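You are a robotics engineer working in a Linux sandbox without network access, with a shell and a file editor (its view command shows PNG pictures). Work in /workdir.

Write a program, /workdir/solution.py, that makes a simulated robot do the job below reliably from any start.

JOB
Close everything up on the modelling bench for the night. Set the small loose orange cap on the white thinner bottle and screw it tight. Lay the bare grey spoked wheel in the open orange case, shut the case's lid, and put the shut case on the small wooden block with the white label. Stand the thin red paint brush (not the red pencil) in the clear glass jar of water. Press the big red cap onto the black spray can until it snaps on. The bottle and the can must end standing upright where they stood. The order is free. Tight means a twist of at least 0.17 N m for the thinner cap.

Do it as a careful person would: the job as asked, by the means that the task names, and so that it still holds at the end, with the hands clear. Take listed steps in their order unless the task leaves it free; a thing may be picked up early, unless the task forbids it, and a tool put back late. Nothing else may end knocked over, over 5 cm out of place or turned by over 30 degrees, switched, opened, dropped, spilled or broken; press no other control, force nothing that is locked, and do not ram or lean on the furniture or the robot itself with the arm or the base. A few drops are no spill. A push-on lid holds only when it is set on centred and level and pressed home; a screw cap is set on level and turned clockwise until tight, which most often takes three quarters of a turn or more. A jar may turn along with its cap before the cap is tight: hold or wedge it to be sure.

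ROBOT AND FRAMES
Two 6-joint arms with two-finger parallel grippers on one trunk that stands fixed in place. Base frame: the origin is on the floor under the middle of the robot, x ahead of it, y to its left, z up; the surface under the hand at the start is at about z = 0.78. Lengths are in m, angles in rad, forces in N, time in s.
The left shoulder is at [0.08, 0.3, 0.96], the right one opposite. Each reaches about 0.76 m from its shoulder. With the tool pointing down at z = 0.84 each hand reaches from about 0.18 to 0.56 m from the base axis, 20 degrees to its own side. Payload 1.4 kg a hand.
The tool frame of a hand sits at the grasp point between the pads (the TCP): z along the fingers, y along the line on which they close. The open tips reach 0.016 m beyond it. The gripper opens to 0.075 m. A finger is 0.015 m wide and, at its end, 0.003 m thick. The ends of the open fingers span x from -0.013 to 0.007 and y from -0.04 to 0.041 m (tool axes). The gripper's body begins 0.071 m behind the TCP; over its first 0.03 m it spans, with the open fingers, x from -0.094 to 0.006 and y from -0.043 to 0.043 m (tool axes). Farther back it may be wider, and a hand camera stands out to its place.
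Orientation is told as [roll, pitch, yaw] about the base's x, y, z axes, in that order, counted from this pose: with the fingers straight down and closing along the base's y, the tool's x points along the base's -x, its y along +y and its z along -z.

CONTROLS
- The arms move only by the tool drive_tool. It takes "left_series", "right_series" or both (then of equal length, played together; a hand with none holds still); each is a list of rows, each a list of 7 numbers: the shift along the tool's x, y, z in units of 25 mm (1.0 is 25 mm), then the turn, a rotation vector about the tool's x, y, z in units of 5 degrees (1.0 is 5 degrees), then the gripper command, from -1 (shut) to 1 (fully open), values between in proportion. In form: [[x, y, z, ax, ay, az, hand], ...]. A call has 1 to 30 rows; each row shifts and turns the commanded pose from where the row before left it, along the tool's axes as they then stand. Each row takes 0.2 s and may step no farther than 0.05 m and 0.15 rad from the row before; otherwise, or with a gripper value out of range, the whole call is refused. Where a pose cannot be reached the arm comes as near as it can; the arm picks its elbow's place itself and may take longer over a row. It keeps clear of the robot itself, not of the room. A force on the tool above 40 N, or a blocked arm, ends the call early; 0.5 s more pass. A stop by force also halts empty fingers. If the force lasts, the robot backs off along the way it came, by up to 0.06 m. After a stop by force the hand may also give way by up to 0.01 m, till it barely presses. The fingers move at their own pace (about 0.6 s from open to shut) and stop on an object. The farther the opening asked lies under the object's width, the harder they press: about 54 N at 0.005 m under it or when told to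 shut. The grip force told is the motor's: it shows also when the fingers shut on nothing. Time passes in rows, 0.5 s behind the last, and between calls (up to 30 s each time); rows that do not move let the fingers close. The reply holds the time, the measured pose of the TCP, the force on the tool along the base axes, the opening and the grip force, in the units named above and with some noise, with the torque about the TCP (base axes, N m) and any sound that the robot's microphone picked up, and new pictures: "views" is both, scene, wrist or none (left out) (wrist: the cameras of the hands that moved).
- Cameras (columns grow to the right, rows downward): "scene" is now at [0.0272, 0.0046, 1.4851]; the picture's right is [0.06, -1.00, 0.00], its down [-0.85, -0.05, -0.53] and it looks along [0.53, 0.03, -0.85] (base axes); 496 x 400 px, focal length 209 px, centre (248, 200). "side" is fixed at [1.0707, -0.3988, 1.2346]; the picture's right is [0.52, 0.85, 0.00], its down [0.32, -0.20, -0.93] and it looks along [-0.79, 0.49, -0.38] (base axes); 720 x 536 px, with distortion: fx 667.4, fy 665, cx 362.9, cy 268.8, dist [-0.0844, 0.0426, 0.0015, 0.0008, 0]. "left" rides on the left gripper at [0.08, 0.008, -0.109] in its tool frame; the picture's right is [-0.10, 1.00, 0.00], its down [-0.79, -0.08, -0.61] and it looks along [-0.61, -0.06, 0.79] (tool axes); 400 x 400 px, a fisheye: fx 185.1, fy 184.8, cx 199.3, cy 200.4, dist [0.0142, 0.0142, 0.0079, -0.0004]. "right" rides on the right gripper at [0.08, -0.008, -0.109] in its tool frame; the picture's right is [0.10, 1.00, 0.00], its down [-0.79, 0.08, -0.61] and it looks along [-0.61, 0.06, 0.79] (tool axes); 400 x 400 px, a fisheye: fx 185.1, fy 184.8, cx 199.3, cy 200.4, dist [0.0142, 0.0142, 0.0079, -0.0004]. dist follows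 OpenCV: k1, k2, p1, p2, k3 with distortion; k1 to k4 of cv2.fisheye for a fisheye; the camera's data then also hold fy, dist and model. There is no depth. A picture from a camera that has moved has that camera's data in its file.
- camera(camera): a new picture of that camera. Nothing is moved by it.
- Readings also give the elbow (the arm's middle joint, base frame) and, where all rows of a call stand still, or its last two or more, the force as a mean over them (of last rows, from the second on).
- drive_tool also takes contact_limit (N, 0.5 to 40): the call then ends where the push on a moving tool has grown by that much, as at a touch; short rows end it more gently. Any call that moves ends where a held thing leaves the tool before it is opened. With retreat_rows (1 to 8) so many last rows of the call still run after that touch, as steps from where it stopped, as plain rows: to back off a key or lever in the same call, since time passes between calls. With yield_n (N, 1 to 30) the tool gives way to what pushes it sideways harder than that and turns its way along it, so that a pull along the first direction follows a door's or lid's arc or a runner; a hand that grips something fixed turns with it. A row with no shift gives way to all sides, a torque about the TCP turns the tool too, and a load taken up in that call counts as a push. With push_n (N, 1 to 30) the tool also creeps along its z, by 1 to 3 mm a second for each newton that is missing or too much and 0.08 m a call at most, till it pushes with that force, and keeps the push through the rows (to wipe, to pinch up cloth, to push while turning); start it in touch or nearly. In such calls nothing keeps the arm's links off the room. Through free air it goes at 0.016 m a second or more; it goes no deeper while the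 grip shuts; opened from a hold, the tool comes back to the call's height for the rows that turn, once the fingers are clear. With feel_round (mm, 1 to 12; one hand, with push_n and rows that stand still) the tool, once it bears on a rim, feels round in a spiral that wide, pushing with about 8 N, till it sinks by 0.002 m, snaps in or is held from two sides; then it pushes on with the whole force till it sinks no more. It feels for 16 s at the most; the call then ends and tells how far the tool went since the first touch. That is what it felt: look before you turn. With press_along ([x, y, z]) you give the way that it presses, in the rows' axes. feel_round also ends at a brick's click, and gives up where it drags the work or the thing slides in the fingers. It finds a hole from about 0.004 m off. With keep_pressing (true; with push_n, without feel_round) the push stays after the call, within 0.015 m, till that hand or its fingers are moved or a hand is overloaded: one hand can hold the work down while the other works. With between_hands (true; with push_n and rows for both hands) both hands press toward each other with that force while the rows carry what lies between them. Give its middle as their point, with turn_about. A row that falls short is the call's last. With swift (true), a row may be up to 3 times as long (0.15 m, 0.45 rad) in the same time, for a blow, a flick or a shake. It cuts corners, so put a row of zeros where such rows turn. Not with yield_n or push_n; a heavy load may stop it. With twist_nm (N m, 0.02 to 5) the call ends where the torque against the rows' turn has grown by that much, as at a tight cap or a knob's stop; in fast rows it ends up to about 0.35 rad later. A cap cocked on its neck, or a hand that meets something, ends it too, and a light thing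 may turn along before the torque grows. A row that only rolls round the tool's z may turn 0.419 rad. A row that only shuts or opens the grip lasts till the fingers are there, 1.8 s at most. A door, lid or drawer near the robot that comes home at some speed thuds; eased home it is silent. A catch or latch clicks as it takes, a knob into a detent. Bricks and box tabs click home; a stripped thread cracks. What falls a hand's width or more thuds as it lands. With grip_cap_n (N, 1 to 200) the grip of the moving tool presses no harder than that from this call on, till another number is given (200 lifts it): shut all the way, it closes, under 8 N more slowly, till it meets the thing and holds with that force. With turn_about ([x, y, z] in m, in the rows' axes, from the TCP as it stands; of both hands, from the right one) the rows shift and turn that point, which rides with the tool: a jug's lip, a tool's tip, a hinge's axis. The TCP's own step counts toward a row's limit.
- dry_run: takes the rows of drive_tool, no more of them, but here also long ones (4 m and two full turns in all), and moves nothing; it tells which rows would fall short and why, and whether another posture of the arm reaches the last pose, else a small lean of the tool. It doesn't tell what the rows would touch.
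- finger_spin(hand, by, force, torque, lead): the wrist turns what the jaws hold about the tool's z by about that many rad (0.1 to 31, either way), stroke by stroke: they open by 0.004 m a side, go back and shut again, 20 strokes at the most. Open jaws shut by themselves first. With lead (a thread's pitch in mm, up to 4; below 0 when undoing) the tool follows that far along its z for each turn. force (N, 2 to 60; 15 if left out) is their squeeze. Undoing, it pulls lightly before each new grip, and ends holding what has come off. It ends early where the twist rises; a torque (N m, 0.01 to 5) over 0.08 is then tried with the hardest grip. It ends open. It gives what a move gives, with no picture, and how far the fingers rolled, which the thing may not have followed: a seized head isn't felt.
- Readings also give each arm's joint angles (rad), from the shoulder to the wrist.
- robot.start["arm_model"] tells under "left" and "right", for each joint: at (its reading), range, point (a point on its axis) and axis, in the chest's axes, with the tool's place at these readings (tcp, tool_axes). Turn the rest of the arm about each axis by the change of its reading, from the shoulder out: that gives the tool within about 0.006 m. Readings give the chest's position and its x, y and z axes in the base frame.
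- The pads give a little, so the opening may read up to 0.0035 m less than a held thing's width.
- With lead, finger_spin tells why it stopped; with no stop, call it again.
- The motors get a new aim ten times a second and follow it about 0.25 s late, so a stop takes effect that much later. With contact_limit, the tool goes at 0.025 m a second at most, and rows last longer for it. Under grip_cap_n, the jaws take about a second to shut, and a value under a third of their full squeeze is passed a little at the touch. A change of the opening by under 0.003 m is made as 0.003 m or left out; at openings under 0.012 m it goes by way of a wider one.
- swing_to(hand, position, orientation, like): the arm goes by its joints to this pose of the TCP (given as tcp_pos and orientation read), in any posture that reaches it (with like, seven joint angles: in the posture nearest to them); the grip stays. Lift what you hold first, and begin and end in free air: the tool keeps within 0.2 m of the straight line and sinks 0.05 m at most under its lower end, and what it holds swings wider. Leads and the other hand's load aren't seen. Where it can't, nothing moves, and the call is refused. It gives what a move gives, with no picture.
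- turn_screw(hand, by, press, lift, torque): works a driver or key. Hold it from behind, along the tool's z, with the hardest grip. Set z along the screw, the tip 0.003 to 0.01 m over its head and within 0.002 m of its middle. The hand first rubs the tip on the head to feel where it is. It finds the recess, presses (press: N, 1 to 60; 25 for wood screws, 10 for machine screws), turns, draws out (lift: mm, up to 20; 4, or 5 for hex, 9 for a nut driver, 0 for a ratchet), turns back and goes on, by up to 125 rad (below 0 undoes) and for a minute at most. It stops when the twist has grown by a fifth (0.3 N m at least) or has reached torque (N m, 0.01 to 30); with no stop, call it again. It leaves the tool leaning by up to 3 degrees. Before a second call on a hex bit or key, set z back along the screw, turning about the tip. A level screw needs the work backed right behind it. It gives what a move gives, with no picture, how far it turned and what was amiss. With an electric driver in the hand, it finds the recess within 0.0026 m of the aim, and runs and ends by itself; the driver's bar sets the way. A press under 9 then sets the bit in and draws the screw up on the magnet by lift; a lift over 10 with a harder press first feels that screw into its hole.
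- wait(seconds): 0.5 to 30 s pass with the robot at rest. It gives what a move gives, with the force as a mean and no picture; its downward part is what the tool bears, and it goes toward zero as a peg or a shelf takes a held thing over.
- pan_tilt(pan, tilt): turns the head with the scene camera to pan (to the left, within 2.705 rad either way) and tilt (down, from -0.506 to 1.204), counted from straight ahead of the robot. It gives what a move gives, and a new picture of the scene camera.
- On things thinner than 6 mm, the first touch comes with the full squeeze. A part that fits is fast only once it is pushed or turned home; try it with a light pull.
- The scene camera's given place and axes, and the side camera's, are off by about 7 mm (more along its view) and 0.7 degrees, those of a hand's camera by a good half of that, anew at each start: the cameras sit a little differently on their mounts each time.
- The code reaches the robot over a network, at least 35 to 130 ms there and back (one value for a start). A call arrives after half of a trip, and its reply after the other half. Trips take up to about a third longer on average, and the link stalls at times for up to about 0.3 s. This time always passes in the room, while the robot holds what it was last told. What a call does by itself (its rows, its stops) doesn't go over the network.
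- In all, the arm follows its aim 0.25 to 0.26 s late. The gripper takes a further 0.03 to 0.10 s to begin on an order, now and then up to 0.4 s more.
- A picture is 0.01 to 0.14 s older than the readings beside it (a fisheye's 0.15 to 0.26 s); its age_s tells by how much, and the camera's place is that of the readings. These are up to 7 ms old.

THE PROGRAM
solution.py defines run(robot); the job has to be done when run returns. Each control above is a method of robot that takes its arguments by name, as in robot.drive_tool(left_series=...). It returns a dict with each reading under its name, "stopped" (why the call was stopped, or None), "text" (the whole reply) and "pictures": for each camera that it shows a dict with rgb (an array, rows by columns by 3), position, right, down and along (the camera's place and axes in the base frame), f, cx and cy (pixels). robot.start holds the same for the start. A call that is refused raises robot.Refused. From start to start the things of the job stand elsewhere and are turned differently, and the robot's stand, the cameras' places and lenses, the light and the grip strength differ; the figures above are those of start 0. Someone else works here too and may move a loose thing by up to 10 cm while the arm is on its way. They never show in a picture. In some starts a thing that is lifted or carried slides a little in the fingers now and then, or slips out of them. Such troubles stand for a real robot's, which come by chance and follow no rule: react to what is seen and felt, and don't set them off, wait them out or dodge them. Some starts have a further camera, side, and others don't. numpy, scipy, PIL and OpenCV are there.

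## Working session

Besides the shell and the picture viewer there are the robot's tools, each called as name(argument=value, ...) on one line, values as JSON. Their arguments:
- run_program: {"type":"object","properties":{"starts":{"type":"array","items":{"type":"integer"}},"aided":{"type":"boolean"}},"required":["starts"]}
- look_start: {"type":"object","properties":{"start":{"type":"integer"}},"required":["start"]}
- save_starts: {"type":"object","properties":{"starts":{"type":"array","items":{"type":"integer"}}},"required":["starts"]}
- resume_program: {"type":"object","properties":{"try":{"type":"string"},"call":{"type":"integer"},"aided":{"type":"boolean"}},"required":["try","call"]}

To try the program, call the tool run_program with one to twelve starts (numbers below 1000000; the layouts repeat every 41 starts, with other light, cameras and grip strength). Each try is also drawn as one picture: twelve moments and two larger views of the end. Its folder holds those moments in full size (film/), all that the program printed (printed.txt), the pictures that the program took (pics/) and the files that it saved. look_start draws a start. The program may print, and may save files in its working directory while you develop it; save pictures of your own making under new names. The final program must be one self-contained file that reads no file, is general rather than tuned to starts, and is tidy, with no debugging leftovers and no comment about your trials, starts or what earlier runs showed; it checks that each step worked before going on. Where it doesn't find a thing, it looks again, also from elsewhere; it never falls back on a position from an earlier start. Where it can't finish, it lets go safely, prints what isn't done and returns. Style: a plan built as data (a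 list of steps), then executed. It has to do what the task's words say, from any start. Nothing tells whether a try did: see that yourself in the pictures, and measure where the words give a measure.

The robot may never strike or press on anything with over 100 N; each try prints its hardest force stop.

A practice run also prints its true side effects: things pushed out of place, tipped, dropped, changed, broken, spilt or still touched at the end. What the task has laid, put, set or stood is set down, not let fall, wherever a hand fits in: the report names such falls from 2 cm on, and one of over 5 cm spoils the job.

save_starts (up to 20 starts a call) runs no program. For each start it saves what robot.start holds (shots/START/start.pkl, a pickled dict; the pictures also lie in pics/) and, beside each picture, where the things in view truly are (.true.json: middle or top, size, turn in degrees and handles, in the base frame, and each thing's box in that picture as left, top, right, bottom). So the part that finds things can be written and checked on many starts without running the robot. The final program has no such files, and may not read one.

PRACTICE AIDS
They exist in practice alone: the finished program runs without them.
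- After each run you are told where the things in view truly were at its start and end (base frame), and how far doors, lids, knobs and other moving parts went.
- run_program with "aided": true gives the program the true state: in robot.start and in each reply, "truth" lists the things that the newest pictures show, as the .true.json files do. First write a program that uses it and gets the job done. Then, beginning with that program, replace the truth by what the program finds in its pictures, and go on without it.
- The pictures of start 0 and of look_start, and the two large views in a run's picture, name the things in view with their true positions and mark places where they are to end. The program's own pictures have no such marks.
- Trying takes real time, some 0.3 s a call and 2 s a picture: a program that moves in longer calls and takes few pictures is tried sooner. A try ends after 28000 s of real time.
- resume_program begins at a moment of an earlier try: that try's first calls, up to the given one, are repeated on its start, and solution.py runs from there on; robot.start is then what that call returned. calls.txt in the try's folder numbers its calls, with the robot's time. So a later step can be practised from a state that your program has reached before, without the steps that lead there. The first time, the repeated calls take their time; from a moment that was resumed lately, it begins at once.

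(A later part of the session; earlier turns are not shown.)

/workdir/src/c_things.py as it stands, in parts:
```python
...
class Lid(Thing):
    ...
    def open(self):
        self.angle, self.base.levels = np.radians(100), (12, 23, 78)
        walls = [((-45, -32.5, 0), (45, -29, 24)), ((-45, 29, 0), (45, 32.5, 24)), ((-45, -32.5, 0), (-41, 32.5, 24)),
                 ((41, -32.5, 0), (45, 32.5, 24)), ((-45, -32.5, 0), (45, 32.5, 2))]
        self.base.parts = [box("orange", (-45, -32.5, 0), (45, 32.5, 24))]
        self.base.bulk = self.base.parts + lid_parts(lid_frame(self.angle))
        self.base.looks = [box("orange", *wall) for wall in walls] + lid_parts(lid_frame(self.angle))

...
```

```bash
cd /workdir && cat src/e_jobs.py
```

```text
# ---------------------------------------------------------------- choosing grasps and ways

AROUND = np.radians(np.arange(0, 360, 10))
HOVER = 0.05
TIP = np.array([-0.003, 0, 0.016])                    # the ends of the shut fingers, in the tool's frame
FLAT = {"brush": 1.0, "wheel": 0.5}                   # what is taken with the fingertips on the bench, and how firmly
CRAMPED = 5.0                                         # the cost of a way that may graze something


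def grasp(point, tilt, depth, yaw=0.0):
    """A tool pose in a thing's frame that pinches it at a point, so far beyond the TCP."""
    return frame(point, pointing(yaw, np.radians(tilt))) @ frame([0.003, 0, -depth])


def turned(T, angles):
    """A pose turned about its own z."""
    return T @ frame(np.zeros(3), spin(2, angles))


def column(poses, height):
    """Poses with the vertical way down to them."""
    return np.array([shifted(poses, UP * height * s) for s in (0, 0.2, 0.5, 1)])


def best_way(rig, hand, ways, width, ignore=(), cost=0.0, limit=np.inf, load=None):
    """The cost and the number of the way (second axis) that a hand follows with the most ease and room."""
    q = hand.joints_for(ways)
    slack = hand.arm.slack(q).min(0)
    strain = 4 * np.maximum(0.25 - slack, 0) + 0.2 * np.abs(q[0, :, 4]) + 0.1 * np.abs(q[0, :, 5])
    for posture in hand.shunned:
        strain += 3 * np.exp(-((q - posture) ** 2).sum(-1) / 0.3 ** 2).max(0)
    cost = cost + np.where(slack > 0.04, strain, np.inf)
    best, number = limit, None
    for part in np.array_split(np.argsort(cost), len(cost) // 8 + 1):
        part = part[cost[part] < best]
        if not len(part):
            break
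        room = rig.clearances(hand, q[:, part], width, load, ignore, floor=BENCH - 0.03).min((0, 2))
        total = cost[part] + np.interp(room, [-0.003, 0.003, 0.005, 0.015, 0.025], [12, CRAMPED, 2, 0.5, 0], left=np.inf)
        if total.min() < best:
            best, number = total.min(), part[np.argmin(total)]
    return (np.inf, None) if number is None else (best, number)


class Carry:
    """How a thing may be carried: grasps with their costs, and a function that gives the thing's ways into its target."""

    def __init__(self, thing, grasps, opening, ways, target=None, costs=0.0, force=200, width=None, lift=HOVER):
        self.thing, self.grasps, self.opening, self.force, self.width = thing, grasps, opening, force, width or thing.width
        self.ways, self.target, self.costs, self.lift = ways, target, costs, lift

    def choose(self, rig):
        """Settle on a hand, a grasp and a way, and tell their cost. A round thing's frame is turned to suit the grasp."""
        thing, best = self.thing, (np.inf,)
        starts = turned(thing.T, AROUND if thing.round else [0.0])
        for hand in rig.hands:
            for G, cost in self.grasps:
                total, start = best_way(rig, hand, column(starts @ G, HOVER), self.opening, (thing,), cost, best[0])
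                if start is not None:
                    total, way = self.best_goal(rig, hand, G, total, best[0])
                    if way is not None:
                        best = total, hand, G, starts[start], way
        if len(best) > 1:
            _, self.hand, self.G, thing.T, self.way = best
            log('plan', thing.name, '%.2f' % best[0], self.hand.side, 'q', np.degrees(self.hand.joints_for(thing.T @ self.G)).round(), np.degrees(self.hand.joints_for(self.goal() @ self.G)).round())
        return best[0]

    def best_goal(self, rig, hand, G, cost=0.0, limit=np.inf):
        ignore = [thing for thing in rig.things.values() if thing is self.target or self.thing in (thing, thing.base)]
        return best_way(rig, hand, self.ways() @ G, self.width + 0.008, ignore, cost + self.costs, limit, apply(inverse(G), self.thing.outline))

    def goal(self, stage=0):
        return self.ways()[stage, self.way]

    def tool(self, T):
        """The tool's pose that puts the held thing at T."""
        return T @ inverse(self.hand.hold)

    def pick(self, rig):
        """Take the thing from where it lies, and lift it."""
        thing = self.thing
        for _ in range(4):
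            check(self.choose(rig) < np.inf, "no way to carry the " + thing.name)
            hand, G, expected = self.hand, self.G, thing.T
            rig.park(rig.other(hand))
            hand.opening = self.opening
            rig.travel(hand, shifted(thing.T @ G, UP * HOVER))
            rig.look(hand, thing)
            if near(expected, thing.T) and hand.slack(column(thing.T @ G, HOVER)).min() > 0.02:
                break
        else:
            raise Trouble("the %s does not keep its place" % thing.name)
        check(any(self.pinch(rig, force) for force in (7, 12, 16)), "the %s is not between the fingers" % thing.name)
        hand.take(thing, inverse(G)[1, 3])
        thing.base = None
        start = hand.pose
        rig.slide(hand, shifted(start, UP * 0.015), 0.005)
        rig.look(hand, thing)
        rig.slide(hand, shifted(start, UP * self.lift))

    def pinch(self, rig, force):
        """Go down to the thing and shut the fingers. A flat thing is caught only with the fingertips pressed on the bench."""
        thing, hand, G = self.thing, self.hand, self.G
        tips = (G @ [*TIP, 1])[2]
        above = thing.points[:, 2].max() - tips + 0.012
        rig.line_up(hand, lambda: shifted(thing.T @ G, UP * above), [thing])
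        rig.slide(hand, thing.T @ G, 0.006, rest=1)
        if gap(hand.pose, thing.T @ G)[0] < 0.012:                 # or else a finger stands on the thing
            if thing.name in FLAT:
                rig.press(hand, thing.T @ G, TIP, 0, FLAT[thing.name] * force, rest=1)
            else:
                rig.line_up(hand, lambda: thing.T @ G, [thing], 0.003)
            rig.grip(hand, 0, self.force)
            if max(self.width - 0.005, 0.4 * self.width) < hand.width < 1.05 * self.width + 0.0018:
                return True
            rig.grip(hand, self.opening)
        rig.slide(hand, shifted(thing.T @ G, UP * above), 0.008)
        rig.look(hand, thing)
        return False

    def bring(self, rig):
        """Carry the thing to the beginning of its way into the target, wherever that now is."""
        for _ in range(4):
            _, self.way = self.best_goal(rig, self.hand, inverse(self.hand.hold))
            if self.way is None:
                raise Trouble("no way on with the " + self.thing.name)
            expected = self.goal(-1)
            rig.travel(self.hand, self.tool(expected))
            rig.look(self.hand, *filter(None, (self.thing, self.target)))
            if near(expected, self.goal(-1)) and self.hand.slack(self.tool(self.ways()[:, self.way])).min() > 0.01:
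                return
        raise Trouble("no steady way on with the " + self.thing.name)

    def set_down(self, rig):
        """Lower the thing until it rests at its goal."""
        rig.slide(self.hand, self.tool(shifted(self.goal(), -0.002 * UP)), 0.004, rest=1)
        return self.thing.place[2] - self.goal()[2, 3] < 0.007


def release(rig, hand, opening, rise):
    rig.grip(hand, opening)
    hand.load = None
    rig.slide(hand, shifted(hand.pose, UP * rise), 0.008)


def confirm(rig, thing):
    host = rig.things[SEATS[thing.name][0]]
    check(rig.seated(thing), "the %s has not stayed on the %s" % (thing.name, host.name))
    thing.base = host


def spots_around(rig, place):
    """Poses on the bench about a place, no nearer to its front edge than things have stood, and what their distance costs."""
    spots = [(x, place[1] + y, BENCH) for x in np.arange(rig.front + 0.02, 0.53, 0.045) for y in (-0.12, -0.06, 0, 0.06, 0.12)]
    poses = turned(frame(spots)[:, None], AROUND[::2]).reshape(-1, 4, 4)
    return poses, 4 * np.linalg.norm(poses[:, :3, 3] - place, axis=1)


def inspect(rig, point, *things, hands=None):
    """Look at things from a viewpoint of their own, with a point of them well ahead of the fingers."""
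    poses = np.array([grasp(point, tilt, depth, yaw) for depth in (0.13, 0.17) for tilt in (10, 25, 40, 55) for yaw in AROUND[::2]])
    targets = point + 0.02 * np.vstack([np.eye(3), -np.eye(3)])
    shapes = [(thing.looks, thing.T) for thing in rig.things.values() if thing.T is not None and thing not in things
              and all(thing is not hand.load for hand in rig.hands)]
    costs = np.array([6 * hidden(eye, targets, shapes).mean() for eye in apply(poses, CAMERA_BALLS[:1, :3])[:, 0]])
    costs += 0.5 * (1 + poses[:, 2, 2])
    plans = [(*best_way(rig, hand, poses[None], hand.width, cost=costs, load=hand.cargo), hand)
             for hand in hands or rig.hands]
    _, k, hand = min(plans, key=lambda plan: plan[0])
    if k is None:
        raise NoWay("no viewpoint for the " + things[0].name)
    rig.park(rig.other(hand))
    rig.travel(hand, poses[k])
    check(rig.look(hand, *things), "the %s does not show" % things[0].name)
    return hand


def make_room(rig, job, bearable, thing, grasps, width, cost_of_yaw):
    """If a carry would be awkward, first take a thing by a thin part and lay it on a free spot nearby, turned more handily."""
    cost, opening = job.choose(rig), width + 0.025
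    if cost < bearable:
        return
    poses, costs = spots_around(rig, thing.place)
    costs = costs + cost_of_yaw(np.arctan2(poses[:, 1, 0], poses[:, 0, 0]))
    carry = Carry(thing, grasps, opening, lambda: column(poses, 0.03), costs=costs, width=width)
    if carry.choose(rig) < cost:
        carry.pick(rig)
        carry.bring(rig)
        carry.set_down(rig)
        release(rig, carry.hand, opening, HOVER)
        rig.look(carry.hand, thing)


# ---------------------------------------------------------------- the thinner

RIM = 0.116
HOLD = grasp((0, 0, 0.067), 70, 0.003)                # the left hand on the bottle
LIFT = 0.014
STROKE = np.radians(22)
TIGHT = 0.40                                          # as the motors tell it, whose friction may be 0.15 N m of that


def hooking(x, z, lean):
    """The cap over the bottle's rim: shifted, and leaning about the inner edge at its back."""
    return frame([x - 0.011, 0, z], spin(1, -np.radians(lean))) @ frame([0.011, 0, 0])


def set_thinner_cap(rig):
    """The cap fits closely, so it is hooked over the rim aslant and then rolled level."""
    cap, bottle = rig.things["orange cap"], rig.things["bottle"]
    marks = np.array([hooking(0, -0.011, 0), hooking(0, 0.03, 0), hooking(-0.005, -0.002, 25), hooking(-0.005, 0.03, 25)])

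    def rims():
        return turned(frame(bottle.place + UP * RIM), AROUND)

    def at(x, z, lean):
        return carry.tool(rims()[carry.way] @ hooking(x, z, lean))

    def seated():
        offset = cap.place - bottle.place
        return offset[2] < RIM - 0.0045 and np.linalg.norm(offset[:2]) < 0.006

    carry = Carry(cap, [(grasp((0, 0, 0.009), tilt, 0.010), tilt / 40) for tilt in (0, 10, 20, 30)], 0.05,
                  lambda: rims() @ marks[:, None], bottle)
    carry.pick(rig)
    carry.bring(rig)
    hand = carry.hand
    for ahead, low in np.array([(4.5, -4), (6, -5.5), (3.5, -2.5), (7, -7), (5, -4)]) / 1000:
        rig.line_up(hand, lambda: at(ahead - 0.0095, 0.006, 25), [cap, bottle])
        rig.line_up(hand, lambda: at(ahead - 0.0095, low + 0.001, 25), [cap, bottle])
        way = [at(ahead - back, low, 25) for back in (0.007, 0.0045, 0.002, 0)]
        way += [at(ahead, low, lean) for lean in np.linspace(25, 0, 11)[1:]]
        way += [at(share * ahead, low - deeper, 0) for share, deeper in ((0.75, 0.002), (0.5, 0.004), (0, 0.006), (0, 0.007))]
        rig.drive({hand: hand.joints_for(np.array(way))}, rest=2)
        rig.look(hand, cap, bottle)
        if seated():
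            release(rig, hand, 0.045, 0.03)
            rig.look(hand, bottle, cap)
            return confirm(rig, cap)
        rig.slide(hand, at(0, 0.012, 0), 0.004)
    raise Trouble("the cap does not go over the bottle's rim")


def way_to_cap(lean):
    """Poses by which the right hand comes to the cap, leaning away from the left hand."""
    G = grasp((0, 0, 0.116), -lean, 0.010)
    return np.array([shifted(grasp((0, 0, 0.116), 12 - lean, 0.010), [0.04, 0, 0.045]), shifted(G, [0.004, 0, 0.022]), G])


def plan_hold(rig):
    """The left hand's heading to the bottle, how far it moves it for the right hand to reach the cap, and that hand's way."""
    cap, bottle = rig.things["orange cap"], rig.things["bottle"]
    holder, hand = rig.hands
    back = np.zeros(3) if bottle.home is None else (bottle.home - bottle.place) * [1, 1, 0]
    shifts = [UP * LIFT * back.any()] + [[d * np.cos(a), d * np.sin(a), LIFT] for d in (0.03, 0.06, 0.09, 0.12) for a in np.radians([130, 160, 190, 220])]
    stands = turned(frame(bottle.place), AROUND)
    load, leans = apply(inverse(HOLD), bottle.outline), (9, 13, 17, 21, 25)
    best = (np.inf,)
    for shift in np.array(shifts):
        works = shifted(stands, shift)
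        _, middles, radii = holder.balls(holder.joints_for(works @ HOLD) - holder.zero)
        costs = []
        for lean in leans:
            way = way_to_cap(lean)
            q = hand.joints_for(np.array([works @ G for G in way] + [turned(works, a) @ way[-1] for a in (STROKE, -STROKE)]))
            slack = hand.arm.slack(q).min(0)
            # The robot keeps the right camera off the left wrist, and goes by its readings in that.
            camera = apply(hand.arm.forward(q), CAMERA_BALLS[:1, :3]) + holder.base
            room = (np.linalg.norm(camera - middles, axis=-1) - radii).min((0, 2)) - CAMERA_BALLS[0, 3]
            cost = 3 * np.maximum(0.15 - slack, 0) + 100 * np.maximum(0.044 + 0.008 * len(hand.shunned) - room, 0) + lean / 100
            costs.append(np.where(slack > 0.03, cost, np.inf))
        cost = np.min(costs, 0) + 10 * np.linalg.norm(shift) + 0.5 * shift.any()
        ways = [stands @ HOLD @ frame([0, 0, -away]) for away in (0, 0.035, 0.07)]
        ways += [shifted(stands @ HOLD, by) for by in (shift, (shift + back) / 2, back)]
        total, k = best_way(rig, holder, np.array(ways), OPEN, (bottle, cap), cost, best[0], load)
        if k is not None:
            best = total, AROUND[k], shift, way_to_cap(leans[np.argmin(costs, 0)[k]])
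    check(len(best) > 1, "no way to hold the bottle")
    log('screw plan %.2f' % best[0], np.degrees(best[1]).round(), best[2], 'lean', np.degrees(np.arcsin(best[3][2, 0, 2])).round())
    return best[1:]


def holds_bottle(rig):
    return abs(rig.hands[0].width - rig.things["bottle"].width) < 0.003


def tighten(rig, heading, way):
    """The right hand turns the cap, stroke by stroke, until it is tight."""
    cap = rig.things["orange cap"]
    holder, hand = rig.hands
    seen_with = None

    def axis(angle=0.0):
        """The bottle's foot, which goes along where the left hand gives way."""
        given = 0 if seen_with is None else holder.pose[:3, 3] - seen_with
        return turned(frame(cap.place + given - UP * 0.107), heading + angle)

    def angle():
        R = (inverse(axis()) @ hand.pose @ inverse(way[-1]))[:3, :3]
        return np.arctan2(R[1, 0], R[0, 0])

    def turn_to(end, step, **options):
        angles = np.linspace(angle(), end, int(abs(end - angle()) / step) + 2)[1:]
        return rig.drive({hand: hand.joints_for(axis(angles) @ way[-1])}, **options)

    def twist():
        """The twist on the cap, as a mean of what both hands bear."""
        readings = []
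        for _ in range(3):
            rig.stay(hand, 1)
            readings.append(hand.torque[2] - holder.torque[2])
        log('   twist', np.array(readings) / 2, hand.torque[2], holder.torque[2], holder.width * 1e3)
        return np.mean(readings) / 2

    def stroke():
        """One turn of the cap. Tells whether it is tight."""
        check(holds_bottle(rig), "the bottle slips in the fingers")
        turn_to(STROKE, 0.11)
        rig.settle(hand, axis(STROKE) @ way[-1], 0.002)
        rig.grip(hand, 0)
        check(abs(hand.width - cap.width) < 0.004, "the cap is not between the fingers")
        turn_to(-STROKE, 0.07, twist_nm=0.3)
        for aim in np.arange(angle(), -STROKE, -0.04)[1:]:
            check(holds_bottle(rig), "the bottle slips in the fingers")
            rig.drive({hand: hand.joints_for(axis([aim]) @ way[-1])}, rest=2)
            if twist() > TIGHT:
                return True
        return False

    hand.opening = 0.04
    rig.travel(hand, axis() @ way[0])
    try:
        rig.look(hand, cap)
        hand.opening = 0.035
        rig.line_up(hand, lambda: axis() @ way[1], [cap])
        seen_with = holder.pose[:3, 3]
        rig.slide(hand, axis() @ way[2], 0.008)
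        for _ in range(20):
            cap.fast = stroke()
            if cap.fast:
                turn_to(angle() + 0.02, 0.07)
                return
            rig.grip(hand, 0.034)
        raise Trouble("the cap does not get tight")
    finally:
        if gap(hand.pose, axis() @ way[-1])[0] < 0.035:
            rig.grip(hand, 0.04)
            turn_to(0, 0.11)
            for G in way[1::-1]:
                rig.slide(hand, axis() @ G)
        rig.park(hand)


def screw_thinner_cap(rig):
    """The left hand holds the bottle, within the right hand's reach, and stands it back in its place afterward."""
    cap, bottle, holder = rig.things["orange cap"], rig.things["bottle"], rig.hands[0]

    def held(away=0.0):
        return turned(frame(np.r_[bottle.place[:2], BENCH]), heading) @ HOLD @ frame([0, 0, -away])

    def move_to(T):
        rig.slide(holder, T, 0.006)
        rig.settle(holder, T, 0.002)
        bottle.T, cap.T = (shifted(pose, holder.pose[:3, 3] - start[:3, 3]) for pose in poses)
        check(holds_bottle(rig), "the bottle has slipped out")

    for _ in range(3):
        heading, shift, way = plan_hold(rig)
        expected = held()
        holder.opening = OPEN
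        rig.travel(holder, shifted(held(0.07), UP * 0.03))
        rig.look(holder, cap)
        if near(expected, held()):
            break
    for away in (0.04, 0):
        rig.line_up(holder, lambda: held(away), [cap], 0.003)
    rig.grip(holder, 0, 35)
    check(holds_bottle(rig), "the bottle is not between the fingers")
    start, poses = holder.pose, (bottle.T, cap.T)
    bottle.home = bottle.place if bottle.home is None else bottle.home
    home = shifted(start, (bottle.home - bottle.place) * [1, 1, 0])
    try:
        if shift.any():
            rig.slide(holder, shifted(start, UP * LIFT), 0.004)
            move_to(shifted(start, shift))
        tighten(rig, heading, way)
    finally:
        if holds_bottle(rig) and rig.hands[1].parked:
            if shift.any():
                rig.slide(holder, shifted(home, UP * LIFT), 0.008)
            move_to(home)
            bottle.home = None
            rig.grip(holder, OPEN)
            rig.slide(holder, shifted(home @ frame([0, 0, -0.07]), UP * 0.01), 0.008)
    rig.look(holder, cap)


# ---------------------------------------------------------------- the wheel and its case

def lay_wheel(rig):
    wheel, case = rig.things["wheel"], rig.things["case"]
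    check(rig.things["lid"].angle, "the case is shut")
    askew = np.radians(np.tile(np.arange(-20, 21, 5), 2))
    angles = askew + np.repeat([np.pi / 2, -np.pi / 2], 9)
    carry = Carry(wheel, [(grasp((0, 0, 0.0065), tilt, 0.011), abs(tilt) / 100) for tilt in range(-10, 45, 5)], OPEN,
                  lambda: column(turned(shifted(case.T, UP * 0.002), angles), 0.045), case, 10 * askew ** 2)
    walls = [(grasp(point, tilt, 0.008, yaw + back), tilt / 100) for tilt in (0, 15, 30, 45) for back in (0, np.pi)
             for point, yaw in (((0, -0.031, 0.016), 0), ((0.043, -0.015, 0.016), np.pi / 2), ((-0.043, -0.015, 0.016), np.pi / 2))]
    make_room(rig, carry, CRAMPED, case, walls, 0.0012, lambda yaw: 1 + np.sin(yaw))
    carry.pick(rig)
    carry.bring(rig)
    for _ in range(4):
        rig.line_up(carry.hand, lambda: carry.tool(shifted(carry.goal(), UP * 0.03)), [wheel, case], 0.0015)
        if carry.set_down(rig):
            release(rig, carry.hand, wheel.width + 0.008, 0.045)
            rig.look(carry.hand, case, wheel)
            return confirm(rig, wheel)
    raise Trouble("the wheel does not go into the case")


def shut_case(rig):
    """The shut fingertips push the lid over and ease it down."""
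    case, lid, wheel = rig.things["case"], rig.things["lid"], rig.things["wheel"]
    arc = [lid_frame(a) @ [0, -0.056, 0.0035, 1] for a in np.radians([*range(100, 12, -6), 12, 9, 6, 4, 2, 0, -2])]
    points = frame(np.array([arc[0] + [0, 0.024, 0.05, 0], arc[0] + [0, 0.024, 0, 0], *arc])[:, :3])
    tools = np.array([grasp((x, 0, 0), tilt, 0.016, yaw) for x in (0, -0.03, 0.03) for tilt in (-15, 0, 15, 30, 45) for yaw in AROUND[::2]])
    best = (np.inf,)
    for hand in rig.hands:
        ways = case.T @ points[:, None] @ tools
        room = rig.clearances(hand, hand.joints_for(ways[1]), 0.0).min(1)
        cost = np.where(room > 0.004, 60 * np.maximum(0.016 - room, 0), np.inf) + 15 * np.abs(apply(tools, TIP[None])[:, 0, 0]) + 2 * (1 + tools[:, 2, 2])
        total, k = best_way(rig, hand, ways[[0, 1, 6, 12, -1]], 0.0, (case, lid, wheel), cost, best[0])
        if k is not None:
            best = total, hand, tools[k]
    check(len(best) > 1, "no way to the case's lid")
    _, hand, G = best
    log('lid plan', best[0], hand.side, np.degrees(hand.joints_for(case.T @ G)).round(), 'heading', np.degrees(np.arctan2(-G[1, 0], -G[0, 0])))
    rig.park(rig.other(hand))
    hand.opening, expected = 0.0, case.T
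    rig.travel(hand, case.T @ points[0] @ G)
    rig.look(hand, case)
    check(near(expected, case.T), "the case has been moved")
    rig.slide(hand, case.T @ points[1] @ G, 0.008)
    rig.drive({hand: hand.paced(hand.joints_for(case.T @ points[2:] @ G), 0.012)})
    T = case.T @ points[-2] @ G
    rig.press(hand, T, TIP, 0, 9)
    left_open = hand.pose[2, 3] - T[2, 3]
    log('   lid gap', left_open * 1e3)
    rig.press(hand, T, TIP, 9, 0)
    rig.slide(hand, shifted(T, UP * 0.06))
    view = rig.wrist_view(hand)
    check(left_open < 0.009 and not rig.lid_shows(case.T, [view]), "the lid does not shut")
    lid.shut()
    rig.last_seen[wheel], wheel.T, wheel.fast = wheel.T, None, True
    rig.follow(case, view)


def put_case(rig):
    case, block = rig.things["case"], rig.things["block"]
    # The tab at the middle of the lid keeps the fingers toward the case's ends, the farther the more they lean over it.
    ends = ((25, 0), (27, 10), (30, 20), (34, 30), (41, 45), (-35, 0), (-32, 10), (-28, 20), (-26, 30), (-26, 45))
    grasps = [(turned(np.eye(4), yaw) @ grasp((x / 1000, 0, 0.012), tilt, 0.009), tilt / 100 + 0.03 * (abs(x) - 25))
              for x, tilt in ends for yaw in (0, np.pi)]

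    def ways():
        """Held by one end, the case may sag, and would turn over in a high fall. So it goes straight across at a middle height if it can."""
        down = column(turned(shifted(block.T, UP * 0.018), AROUND), 0.04)
        start = shifted(case.T, UP * (down[-1, 0, 2, 3] - case.place[2]))
        across = np.stack([between(start, T, 4) for T in down[-1]], 1)
        return np.concatenate([np.concatenate([down, way]) for way in (across, down[[-1] * 4])], 1)

    askew = np.abs(np.sin(2 * AROUND)) + 0.2 * np.abs(np.cos(AROUND))
    carry = Carry(case, grasps, OPEN, ways, block, np.r_[askew, askew + 2.5], lift=0.052)
    carry.pick(rig)
    carry.bring(rig)
    carry.set_down(rig)
    release(rig, carry.hand, OPEN, HOVER)
    rig.look(carry.hand, case, block)
    confirm(rig, case)


# ---------------------------------------------------------------- the spray can

def cap_can(rig):
    cap, can = rig.things["red cap"], rig.things["can"]
    carry = Carry(cap, [(grasp((0, 0, 0.033), tilt, 0.008), abs(tilt - 35) / 60) for tilt in (5, 10, 15, 25, 35, 45, 55)], OPEN,
                  lambda: column(turned(frame(can.place + UP * 0.148), AROUND), 0.05), can, force=20)
    stood = can.T
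    carry.pick(rig)
    carry.bring(rig)
    hand = carry.hand
    for height, things in ((0.037, [cap, can]), (0.02, [cap])):
        check(near(stood, can.T), "the can has been moved")
        rig.line_up(hand, lambda: carry.tool(shifted(carry.goal(), UP * height)), things)
    carry.set_down(rig)
    T, middle, force = carry.tool(carry.goal()), apply(hand.hold, np.array([[0, 0, 0.03]]))[0], 0
    try:
        while "snap" not in rig.heard and force < 22:
            rig.press(hand, T, middle, force, force + 4)
            force += 4
        rig.press(hand, T, middle, force, 0)
    finally:
        if "snap" in rig.heard:
            hand.load, cap.base, cap.fast = None, can, True
    if not cap.fast:
        rig.slide(hand, shifted(T, UP * HOVER), 0.005)
        raise Trouble("the red cap does not snap on")
    release(rig, hand, OPEN, 0.045)
    rig.look(hand, cap)
    confirm(rig, cap)


# ---------------------------------------------------------------- the brush

def stand_brush(rig):
    brush, jar = rig.things["brush"], rig.things["jar"]
    if brush.T is None:
        return see_brush_standing(rig)
    leans = np.radians([0, 10, 20, 28])
    stands = [frame([-0.04 * np.tan(lean), 0, 0.006], spin(2, np.pi) @ spin(1, np.pi / 2 - lean)) @ frame([-0.085, 0, -0.0025]) for lean in leans]

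    def ways():
        """The brush with its bristles on the jar's floor, leaning toward any heading, and drawn out from there."""
        poses = (turned(frame(jar.place), AROUND)[:, None] @ stands).reshape(-1, 4, 4)
        return np.array([poses @ frame([-out, 0, 0]) for out in (0, 0.05, 0.105)])

    grasps = [(grasp((x, 0, 0.004), tilt, 0.013, np.pi), abs(tilt) / 40 + 5 * abs(x + 0.045))
              for x in (-0.07, -0.05, -0.03) for tilt in (-28, -14, 0, 14, 28)]
    carry = Carry(brush, grasps, 0.03, ways, jar, np.tile(np.abs(leans - 0.33), len(AROUND)))
    middles = [(grasp((0, 0, 0.004), tilt, 0.013, yaw), tilt / 40) for tilt in (0, 14, 28) for yaw in (0, np.pi)]
    make_room(rig, carry, CRAMPED / 2, brush, middles, 0.004, lambda yaw: 2 * (1 + np.cos(yaw)))
    carry.pick(rig)
    hand = inspect(rig, jar.place + UP * 0.03, jar, hands=[carry.hand])
    carry.bring(rig)
    rig.line_up(hand, lambda: carry.tool(carry.goal(-1)), [brush], 0.004)
    rig.slide(hand, carry.tool(carry.goal()), 0.008, rest=1)
    rig.grip(hand, 0.03)
    hand.load = None
    rig.grip(hand, OPEN)
    rig.slide(hand, shifted(hand.pose @ frame([0, 0, -0.05]), UP * 0.06))
    see_brush_standing(rig)


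def see_brush_standing(rig):
    """The brush leans on the jar's rim, toward some heading."""
    brush, jar = rig.things["brush"], rig.things["jar"]
    view = rig.wrist_view(inspect(rig, jar.place + UP * 0.07, jar))
    leaning = frame([-0.024, 0, 0.006], spin(2, np.pi) @ spin(1, np.radians(61))) @ frame([-0.085, 0, -0.0025])
    freedom = np.diag([0.005, 0.005, 0.003, 0.06, 0.06, 0.1])
    fits = [Fit(brush.looks[:1], T, freedom, [view], rig.blockers(brush)) for T in turned(frame(jar.place), AROUND) @ leaning]
    fit = max(fits, key=lambda fit: fit.worth)
    log('   standing brush %.2f %d' % (fit.support, fit.length))
    check(fit.support > 0.3, "the brush does not stand in the jar")
    brush.T, brush.base, brush.fast = fit.T, jar, True
```

```bash
cd /workdir && cp -r src src_033 && for w in 120 130 140; do echo $w $(cat src/*.py | grep -v '^ *log(' | awk -v w=$w 'length>w' | wc -l); done; python -c "import black" 2>&1; python -c "import pyflakes" 2>&1; python -c "import yapf" 2>&1; python -c "import autopep8" 2>&1; cat dev/sub.py; grep -n "TROUBLE" -B28 runs/033_start104/log.txt | cut -c1-200
```

```text
120 80
130 31
140 8
Traceback (most recent call last):
  File "<string>", line 1, in <module>
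    import black
ModuleNotFoundError: No module named 'black'
Traceback (most recent call last):
  File "<string>", line 1, in <module>
    import pyflakes
ModuleNotFoundError: No module named 'pyflakes'
Traceback (most recent call last):
  File "<string>", line 1, in <module>
    import yapf
ModuleNotFoundError: No module named 'yapf'
Traceback (most recent call last):
  File "<string>", line 1, in <module>
    import autopep8
ModuleNotFoundError: No module named 'autopep8'
def sub(path, old, new, n=1):
    path='/workdir/src/'+path.removesuffix('.py')+'.py' if '/' not in path else path
    s=open(path).read(); assert s.count(old)>=1, (path, old[:60]); open(path,'w').write(s.replace(old,new) if n==0 else s.replace(old,new,n))
def cut(path, a, b, new=''):
    path='/workdir/src/'+path.removesuffix('.py')+'.py' if '/' not in path else path
    s=open(path).read(); i=s.index(a); j=s.index(b,i) if b else len(s); open(path,'w').write(s[:i]+new+s[j:])
314-plan brush 2.14 left q [-21.  21. 123.  35.   1. -36.] [-35.  12. 135.  31.   1. 104.]
315-plan brush 2.14 left q [-21.  21. 123.  35.   1. -36.] [-35.  12. 135.  31.   1. 104.]
316-  #231 t437  l n26 p[308 173 851] F[-5  1  0] w28.9 g0   
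317-  #232 t438  l n2 p[308 173 851] F[-4  1  0] w28.9 g0   pic
318-      =  brush e[-1 -2 -1] yaw0 tilt0/0 sup 0.86/296 
319-  #233 t440  l n5 p[330 164 830] F[-1  1  5] w28.9 g0   
320-  #234 t441  l n4 p[330 164 830] F[-4  1  6] w28.9 g0   
321-  #235 t442  l n4 p[330 163 829] F[-5  3  5] w28.9 g0   
322-  #236 t444  l n4 p[329 164 830] F[-3  1  6] w28.9 g0   
323-  #237 t445  l n4 p[329 165 830] F[-2  0  6] w28.9 g0   
324-  #238 t446  l n2 p[329 165 830] F[-3  0  5] w28.9 g0   pic
325-      =  brush e[-3 -1  0] yaw0 tilt0/0 sup 0.96/250 
326-  #239 t448  l n4 p[328 165 830] F[ 1 -2  6] w28.9 g0   
327-  #240 t449  l n4 p[327 166 830] F[0 0 6] w28.9 g0   
328-  #241 t450  l n3 p[326 165 830] F[-4  1  5] w28.9 g0   
329-  #242 t452  l n3 p[326 166 830] F[-3  0  6] w28.9 g0   
330-  #243 t452  l n2 p[326 166 830] F[-3  1  6] w28.9 g0   pic
331-      =  brush e[-3 -1  0] yaw-0 tilt0/0 sup 0.96/243 
332-  #244 t454  l n3 p[325 166 830] F[0 0 5] w28.9 g0   
333-  #245 t455  l n3 p[324 167 830] F[-2  1  6] w28.9 g0   
334-  #246 t456  l n3 p[325 167 830] F[-1  0  6] w28.9 g0   
335-  #247 t457  l n3 p[324 167 830] F[-2  1  6] w28.9 g0   
336-  #248 t458  l n2 p[324 167 830] F[-2  0  6] w28.9 g0   pic
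337-      =  brush e[-3 -2  0] yaw-0 tilt0/0 sup 0.96/239 
338-  #249 t460  l n3 p[323 165 830] F[-3  1  6] w28.9 g0   
339-  #250 t461  l n3 p[324 166 830] F[-1 -1  6] w28.9 g0   
340-  #251 t462  l n3 p[323 166 830] F[-2  1  5] w28.9 g0   
341-  #252 t463  l n3 p[323 167 830] F[0 0 5] w28.9 g0   
342:TROUBLE the left hand does not get to the brush
```

```bash
cd /workdir && grep -n "" src/*.py | grep -v ': *log(' | awk -F: '{l=$0; sub(/^[^:]*:[^:]*:/,"",l); if (length(l)>120) print $1":"$2" ("length(l)")"}' | tr '\n' ' '
```

```text
src/c_things.py:18 (125) src/c_things.py:25 (127) src/c_things.py:62 (148) src/c_things.py:114 (140) src/c_things.py:142 (139) src/c_things.py:149 (124) src/c_things.py:154 (131) src/c_things.py:164 (138) src/c_things.py:176 (121) src/c_u_sight.py:5 (125) src/c_u_sight.py:44 (134) src/c_u_sight.py:51 (160) src/c_u_sight.py:91 (124) src/c_u_sight.py:105 (128) src/c_u_sight.py:109 (129) src/c_u_sight.py:112 (124) src/c_u_sight.py:129 (128) src/c_u_sight.py:134 (127) src/c_u_sight.py:135 (123) src/c_u_sight.py:141 (134) src/c_u_sight.py:165 (123) src/c_u_sight.py:173 (136) src/c_u_sight.py:177 (139) src/c_u_sight.py:214 (128) src/c_u_sight.py:219 (135) src/d_hand.py:7 (127) src/d_hand.py:11 (147) src/d_hand.py:33 (121) src/d_hand.py:53 (129) src/d_hand.py:90 (125) src/d_hand.py:145 (134) src/d_hand.py:201 (132) src/d_hand.py:211 (134) src/d_hand.py:220 (133) src/d_hand.py:253 (124) src/d_hand.py:265 (134) src/d_hand.py:269 (122) src/d_hand.py:278 (125) src/d_hand.py:312 (135) src/d_hand.py:327 (121) src/d_hand.py:334 (132) src/d_hand.py:339 (122) src/d_hand.py:360 (125) src/d_hand.py:391 (125) src/d_hand.py:400 (135) src/d_hand.py:461 (126) src/d_hand.py:467 (140) src/d_hand.py:485 (132) src/d_hand.py:487 (123) src/d_hand.py:488 (124) src/e_jobs.py:41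 (121) src/e_jobs.py:48 (122) src/e_jobs.py:51 (123) src/e_jobs.py:55 (122) src/e_jobs.py:72 (144) src/e_jobs.py:104 (126) src/e_jobs.py:155 (126) src/e_jobs.py:156 (127) src/e_jobs.py:163 (132) src/e_jobs.py:181 (127) src/e_jobs.py:213 (122) src/e_jobs.py:235 (126) src/e_jobs.py:249 (122) src/e_jobs.py:253 (126) src/e_jobs.py:257 (154) src/e_jobs.py:267 (125) src/e_jobs.py:272 (127) src/e_jobs.py:410 (132) src/e_jobs.py:428 (140) src/e_jobs.py:433 (154) src/e_jobs.py:468 (141) src/e_jobs.py:488 (128) src/e_jobs.py:522 (146) src/e_jobs.py:552 (126) src/f_plan.py:17 (128) src/f_plan.py:33 (122) src/f_plan.py:34 (135) src/f_plan.py:35 (122) src/f_plan.py:42 (126) src/f_plan.py:85 (121) 
```

```bash
cd /workdir && sed -n 305,314p runs/033_start104/log.txt | cut -c1-220; sed -n 342,400p runs/033_start104/log.txt | cut -c1-260; ls runs/033_start104 runs/033_start104/film | head -40; ls runs/033_start104/pics | tail -60 | tr '\n' ' '
```

```text
  #224 t419  l n4 p[452 145 970] F[ 0  0 10] w64.3 g24   
  #225 t420  l n4 p[451 145 968] F[ 1 -1 15] w64.3 g23  snap 
  #226 t422  l n7 p[454 144 972] F[1 0 0] w64.3 g23   
  #227 t424  l n3 p[454 144 972] F[0 0 0] w75.0 g0   
  #228 t426  l n6 p[ 455  143 1014] F[ 3 -1 -1] w75.0 g0   
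  #229 t427  l n2 p[ 456  143 1014] F[ 0  0 -2] w75.0 g0   pic
      =  red cap e[ 0 -2 -2] tilt0/0 sup 0.98/193 
  #230 t431  l n17 p[ 248  581 1019] F[-1 -3 -3] w75.0 g0   
===== stand the brush in the jar
plan brush 2.14 left q [-21.  21. 123.  35.   1. -36.] [-35.  12. 135.  31.   1. 104.]
TROUBLE the left hand does not get to the brush
  #253 t464  l n2 p[323 167 830] F[0 0 6] w28.9 g0   
  #254 t466  l n3 p[323 167 830] F[0 0 6] w43.9 g0   
  #255 t468  l n7 p[317 171 898] F[ 0 -1 -2] w43.9 g0   
   miss [ 0.3  0.7 -0.3  1.5  0.   0. ]
  #256 t472  l n18 p[ 249  582 1023] F[-1 -3  0] w43.9 g0   
  #257 t475  l n10 p[ 323  332 1046] F[2 2 1] w43.9 g0   
  #258 t476  l n2 p[ 323  332 1046] F[3 1 2] w43.9 g0   pic
  #259 t478  l n6 p[ 286  301 1060] F[1 0 3] w43.9 g0   
  #260 t478  l n2 p[ 286  301 1060] F[ 1 -1  2] w43.9 g0   pic
  #261 t481  l n8 p[ 426  294 1051] F[-5  2 -4] w43.9 g0   
  #262 t482  l n2 p[ 426  294 1051] F[-3  2 -2] w43.9 g0   pic
  #263 t484  l n10 p[ 472  236 1076] F[-1  0  1] w43.9 g0   
  #264 t486  l n2 p[ 472  236 1076] F[-2 -1 -1] w43.9 g0   pic
  #265 t486  l n2 p[ 461  228 1066] F[-8  1 -5] w43.9 g0   
  #266 t488  l n2 p[ 462  228 1066] F[-4  1 -3] w43.9 g0   pic
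  #267 t490  l n10 p[ 346  172 1046] F[ 4 -2  2] w43.9 g0   
  #268 t491  l n2 p[ 346  172 1046] F[ 3 -1  2] w43.9 g0   pic
  #269 t496  l n23 p[ 251  580 1021] F[0 0 0] w43.9 g0   
  #270 t499  r n11 p[ 375 -303 1045] F[ 7 -2  4] w39.7 g0   
  #271 t500  r n2 p[ 375 -303 1045] F[ 4 -1  2] w39.7 g0   pic
  #272 t502  r n5 p[ 326 -330 1059] F[2 2 1] w39.7 g0   
  #273 t503  r n2 p[ 326 -330 1059] F[2 1 2] w39.7 g0   pic
  #274 t505  r n6 p[ 467 -255 1059] F[-5 -3 -4] w39.7 g0   
  #275 t506  r n2 p[ 467 -255 1059] F[-4 -2 -3] w39.7 g0   pic
  #276 t508  r n6 p[ 525 -250 1077] F[-4  1 -2] w39.7 g0   
  #277 t509  r n2 p[ 525 -250 1077] F[-5  0 -3] w39.7 g0   pic
  #278 t511  r n6 p[ 416 -256 1067] F[5 0 4] w39.7 g0   
  #279 t512  r n2 p[ 416 -256 1066] F[4 0 2] w39.7 g0   pic
  #280 t514  r n9 p[ 362 -158 1047] F[0 1 1] w39.7 g0   
  #281 t515  r n2 p[ 362 -157 1047] F[1 0 1] w39.7 g0   pic
  #282 t521  r n25 p[ 251 -582 1019] F[-2  4 -2] w39.7 g0   
  #283 t522 pan_tilt    pic
   open lid 0.20/1466
   open lid 0.19/1474
STOCK 13 views 41s|red cap e[-1 -1 0] ON(1.07)|case e[-1 0 -2] yaw1 ON(0.81)|can e[-1 -1 0] (1.14)|orange cap e[-1 3 1] ON(1.08)|wheel NONEON(1.04)|bottle e[-1 3 -1] (1.46)|block e[ 0 1 -2] yaw179 (0.92)|brush e[-3 -2 -2] yaw0 (0.98)|jar e[-2 0 -4] (1.12)|
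===== stand the brush in the jar
plan brush 2.08 left q [-21.  21. 123.  35.   1. -36.] [-35.  12. 135.  31.   1. 104.]
plan brush 2.08 left q [-21.  21. 123.  35.   1. -36.] [-35.  12. 135.  31.   1. 104.]
  #284 t556  l n18 p[304 174 850] F[-3  0  1] w28.9 g0   
  #285 t557  l n2 p[304 174 850] F[-1  1  1] w28.9 g0   pic
      =  brush e[-3 -3 -1] yaw0 tilt0/0 sup 0.84/296 
  #286 t559  l n5 p[306 171 818] F[0 1 3] w28.9 g0   
  #287 t560  l n2 p[306 171 818] F[0 1 2] w28.9 g0   pic
      =  brush e[-6 -5  0] yaw0 tilt0/0 sup 0.84/343 
  #288 t561  l n2 p[303 171 816] F[ 2  0 -1] w28.9 g0   
  #289 t562  l n2 p[303 170 819] F[ 0 -1 -2] w28.9 g0   
  #290 t563  l n2 p[303 170 819] F[ 0  0 -2] w28.9 g0   pic
      =  brush e[-7 -5  0] yaw0 tilt0/0 sup 0.83/341 
  #291 t564  l n4 p[301 170 803] F[0 1 2] w28.9 g0   
  #292 t565  l n3 p[300 173 796] F[1 0 2] w28.9 g0   
  #293 t567  l n3 p[300 173 796] F[-1  0  2] w3.1 g59   
  #294 t568  l n4 p[298 174 810] F[ 0  1 -3] w3.1 g59   
  #295 t569  l n2 p[298 174 810] F[ 0  0 -2] w3.1 g59   pic
      = held brush e[-8 -5  0] yaw0 tilt0/0 sup 0.84/189 0.85/195 
  #296 t571  l n4 p[298 172 845] F[ 3  0 -3] w3.1 g59   
   route 8 level
  #297 t576  l n24 p[305 179 827] F[ 0 -3 -1] w3.1 g59   
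  #298 t577  l n2 p[305 179 827] F[ 1 -2 -1] w3.1 g60   pic
runs/033_start104:
cal.pkl
calls.pkl
calls.txt
film
film.png
log.txt
pics
printed.txt
solution.py

runs/033_start104/film:
00_0s.png
01_26s.png
02_77s.png
03_109s.png
04_136s.png
05_173s.png
06_215s.png
07_268s.png
08_335s.png
09_437s.png
10_522s.png
11_634s.png
275_left.json 275_left.png 280_left.json 280_left.png 285_left.json 285_left.png 296_left.json 296_left.png 298_left.json 298_left.png 300_left.json 300_left.png 302_left.json 302_left.png 305_left.json 305_left.png 307_left.json 307_left.png 310_right.json 310_right.png 312_right.json 312_right.png 314_right.json 314_right.png 316_right.json 316_right.png 318_right.json 318_right.png 321_right.json 321_right.png 323_scene.json 323_scene.png 326_left.json 326_left.png 328_left.json 328_left.png 331_left.json 331_left.png 336_left.json 336_left.png 339_left.json 339_left.png 343_left.json 343_left.png 347_left.json 347_left.png 349_left.json 349_left.png 354_left.json 354_left.png 357_left.json 357_left.png 359_left.json 359_left.png 362_left.json 362_left.png 369_left.json 369_left.png 370_left.json 370_left.png 
```

```bash
cd /workdir && python - <<'E'
from PIL import Image
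import glob
fs=['runs/033_start104/film/09_437s.png']+sorted(glob.glob('runs/033_start104/pics/2[3-5]*_left.png'))[:5]
print(fs)
ims=[Image.open(f).convert('RGB') for f in fs]
W=sum(i.width for i in ims[:3]); 
o=Image.new('RGB',(1500,900))
x=0
o.paste(ims[0].resize((int(ims[0].width*480/ims[0].height),480)),(0,0))
for k,i in enumerate(ims[1:4]): o.paste(i,(400*k,490))
o.save('view/a.png')
E
grep -n "" runs/033_start104/calls.txt | sed -n 231,240p | cut -c1-200
```

```text
['runs/033_start104/film/09_437s.png', 'runs/033_start104/pics/231_left.png', 'runs/033_start104/pics/234_left.png', 'runs/033_start104/pics/239_left.png', 'runs/033_start104/pics/243_left.png', 'runs/033_start104/pics/246_left.png']
231:231 436.7 s drive_tool
232:232 437.7 s drive_tool
233:233 439.5 s drive_tool
234:234 440.9 s drive_tool
235:235 442.3 s drive_tool
236:236 443.7 s drive_tool
237:237 445.1 s drive_tool
238:238 446.1 s drive_tool
239:239 447.6 s drive_tool
240:240 449.1 s drive_tool
```

View /workdir/view/a.png

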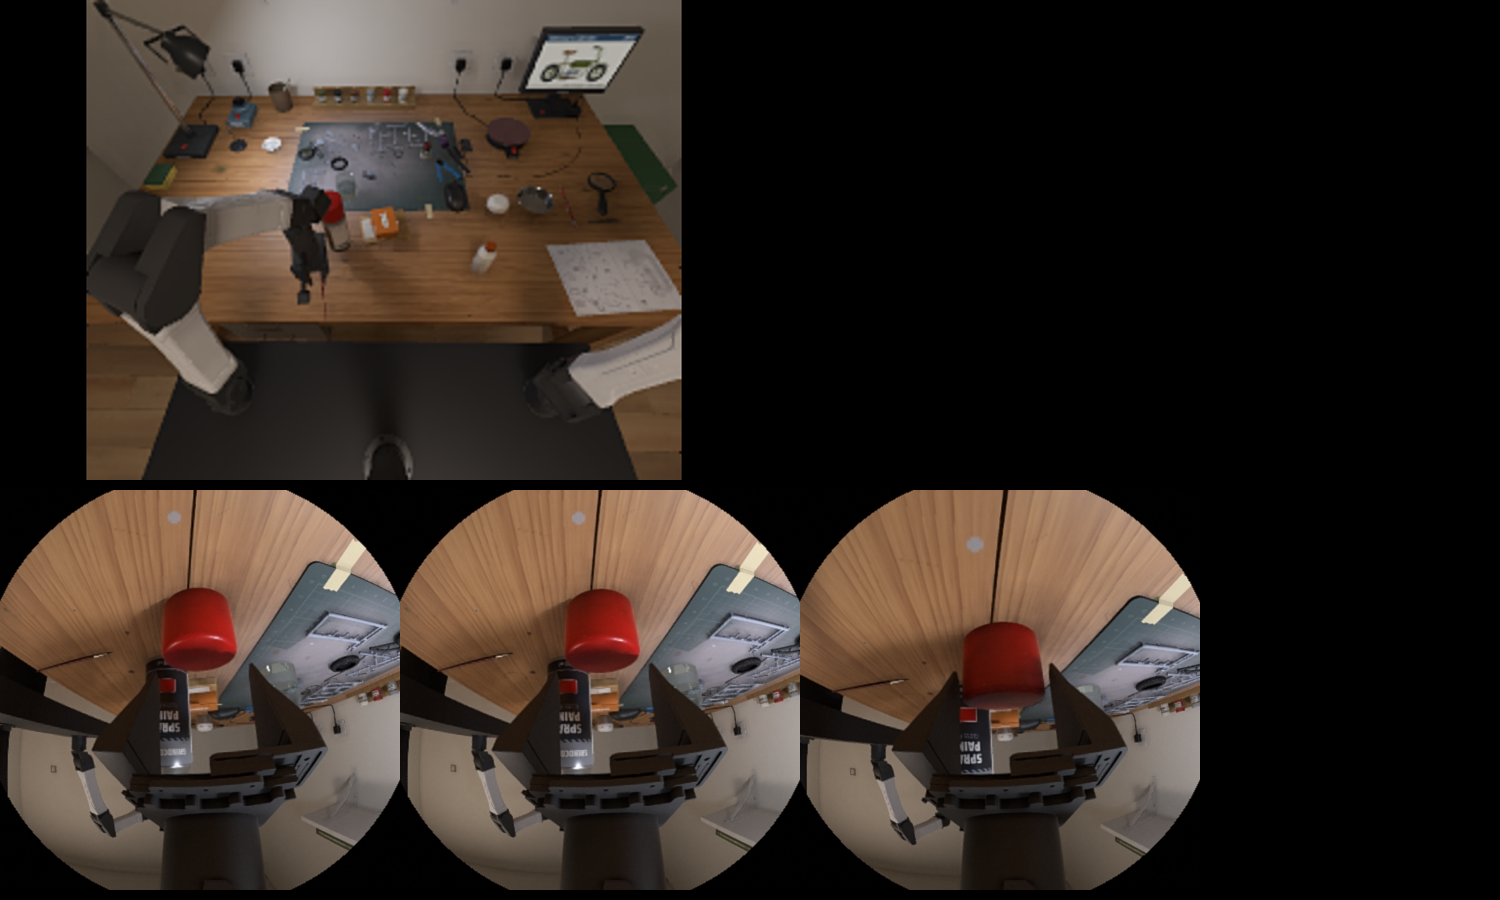

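```bash
cd /workdir && sed -n 1,200p dev/lib.py | grep -n "def \|class " ; grep -n "class Replay" -A45 dev/lib.py
```

```text
5:def log(*a,**k): pass
7:class FH:
8:    def __init__(s,start,side):
10:    def read(s,r):
12:def start(s): return pickle.load(open(f'/workdir/shots/{s%41}/start.pkl','rb'))
13:def truth(s):
18:def tile(ims,n,path='/workdir/view/a.png'):
23:def ortho(v,z,x0,x1,y0,y1,res):
27:def ring(c,r,z,n=60):
30:def tpose(t): return frame([t['centre'][0], t['centre'][1], t['foot_top_z'][0]], spin(2, np.radians(t['yaw'])))
31:def fake_rig(s):
32:    class R: pass
39:def calls(path):
45:def make_set(run):
49:    class R: start=C[0][2]
62:class Set:
63:    def __init__(s,run):
65:        class R: start=d['start']
69:    def view(s,x):
76:def set_truth(rig,T,held=None):
87:def balance_set(S):
92:    def view(x): v=old(x); v.balance=S.bal[x['cam']]; return v
94:def others_of(rig,th): return [(t.looks,t.T) for t in rig.things.values() if t is not th and t.T is not None]
95:def draw(v,parts,T,others=(),col=(0,255,0),half=70,scale=3,im=None,c=None):
101:class Replay:
103:    def __init__(s,run):
105:        class R: start=C[0][2]
115:    def view(s,l):
128:def true_pose(th,T):
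101:class Replay:
102-    """the looks of a dev run: .looks = list of dict(thing,n,side,state,kind,reply,truth); .view(l) sets the rig to that moment"""
103-    def __init__(s,run):
104-        s.run=run; C=calls('/workdir/runs/'+run); c=pickle.load(open(f'/workdir/runs/{run}/cal.pkl','rb'))
105-        class R: start=C[0][2]
106-        s.rig=rig=Rig(R); rig.head_mount=c['head']; rig.head_balance=c['head_balance']
107-        for h in rig.hands: h.zero,h.base,h.mount,h.balance=c[h.side]
108-        T={}; s.looks=[]; s.pics=[]; n=-1
109-        for name,k,r,tag in C:
110-            if name=='follow': s.looks.append(dict(k,state=r,kind=tag,reply=last,truth=dict(T))); continue
111-            n+=1
112-            for t in r.get('truth') or []: T[t['name']]=t
113-            last=r
114-            if n: s.pics+=[dict(n=n,side=cam,reply=r,truth=dict(T),tag=tag) for cam in r.get('pictures',{}) if cam!='side']
115-    def view(s,l):
116-        rig=s.rig
117-        for h in rig.hands: h.load=None
118-        rig.note(l['reply']); st=l.get('state')
119-        if st:
120-            rig.things['lid'].open() if st['lid'] else rig.things['lid'].shut()
121-            for n,(T,b) in st['things'].items():
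122-                if n!='lid': rig.things[n].T=T; rig.things[n].base=rig.things[b] if b else None
123-            for h,x in zip(rig.hands,st['hands']):
124-                if x: h.load,h.hold,h.first_hold=rig.things[x[0]],x[1],x[2]
125-        if l['side']=='scene':
126-            v=View(l['reply']['pictures']['scene']); v.T=v.told@rig.head_mount; v.balance=rig.head_balance; return v
127-        return View(l['reply']['pictures'][l['side']],rig.hands[l['side']=='right'])
128-def true_pose(th,T):
129-    t=T[NAMES[th.name]]; mid={'case':0.024,'jar':0.078,'brush':0.005}.get(th.name,th.points[:,2].max())/2
130-    return frame(np.array(t['centre'])-UP*mid,spin(2,np.radians(t['yaw'])))
```

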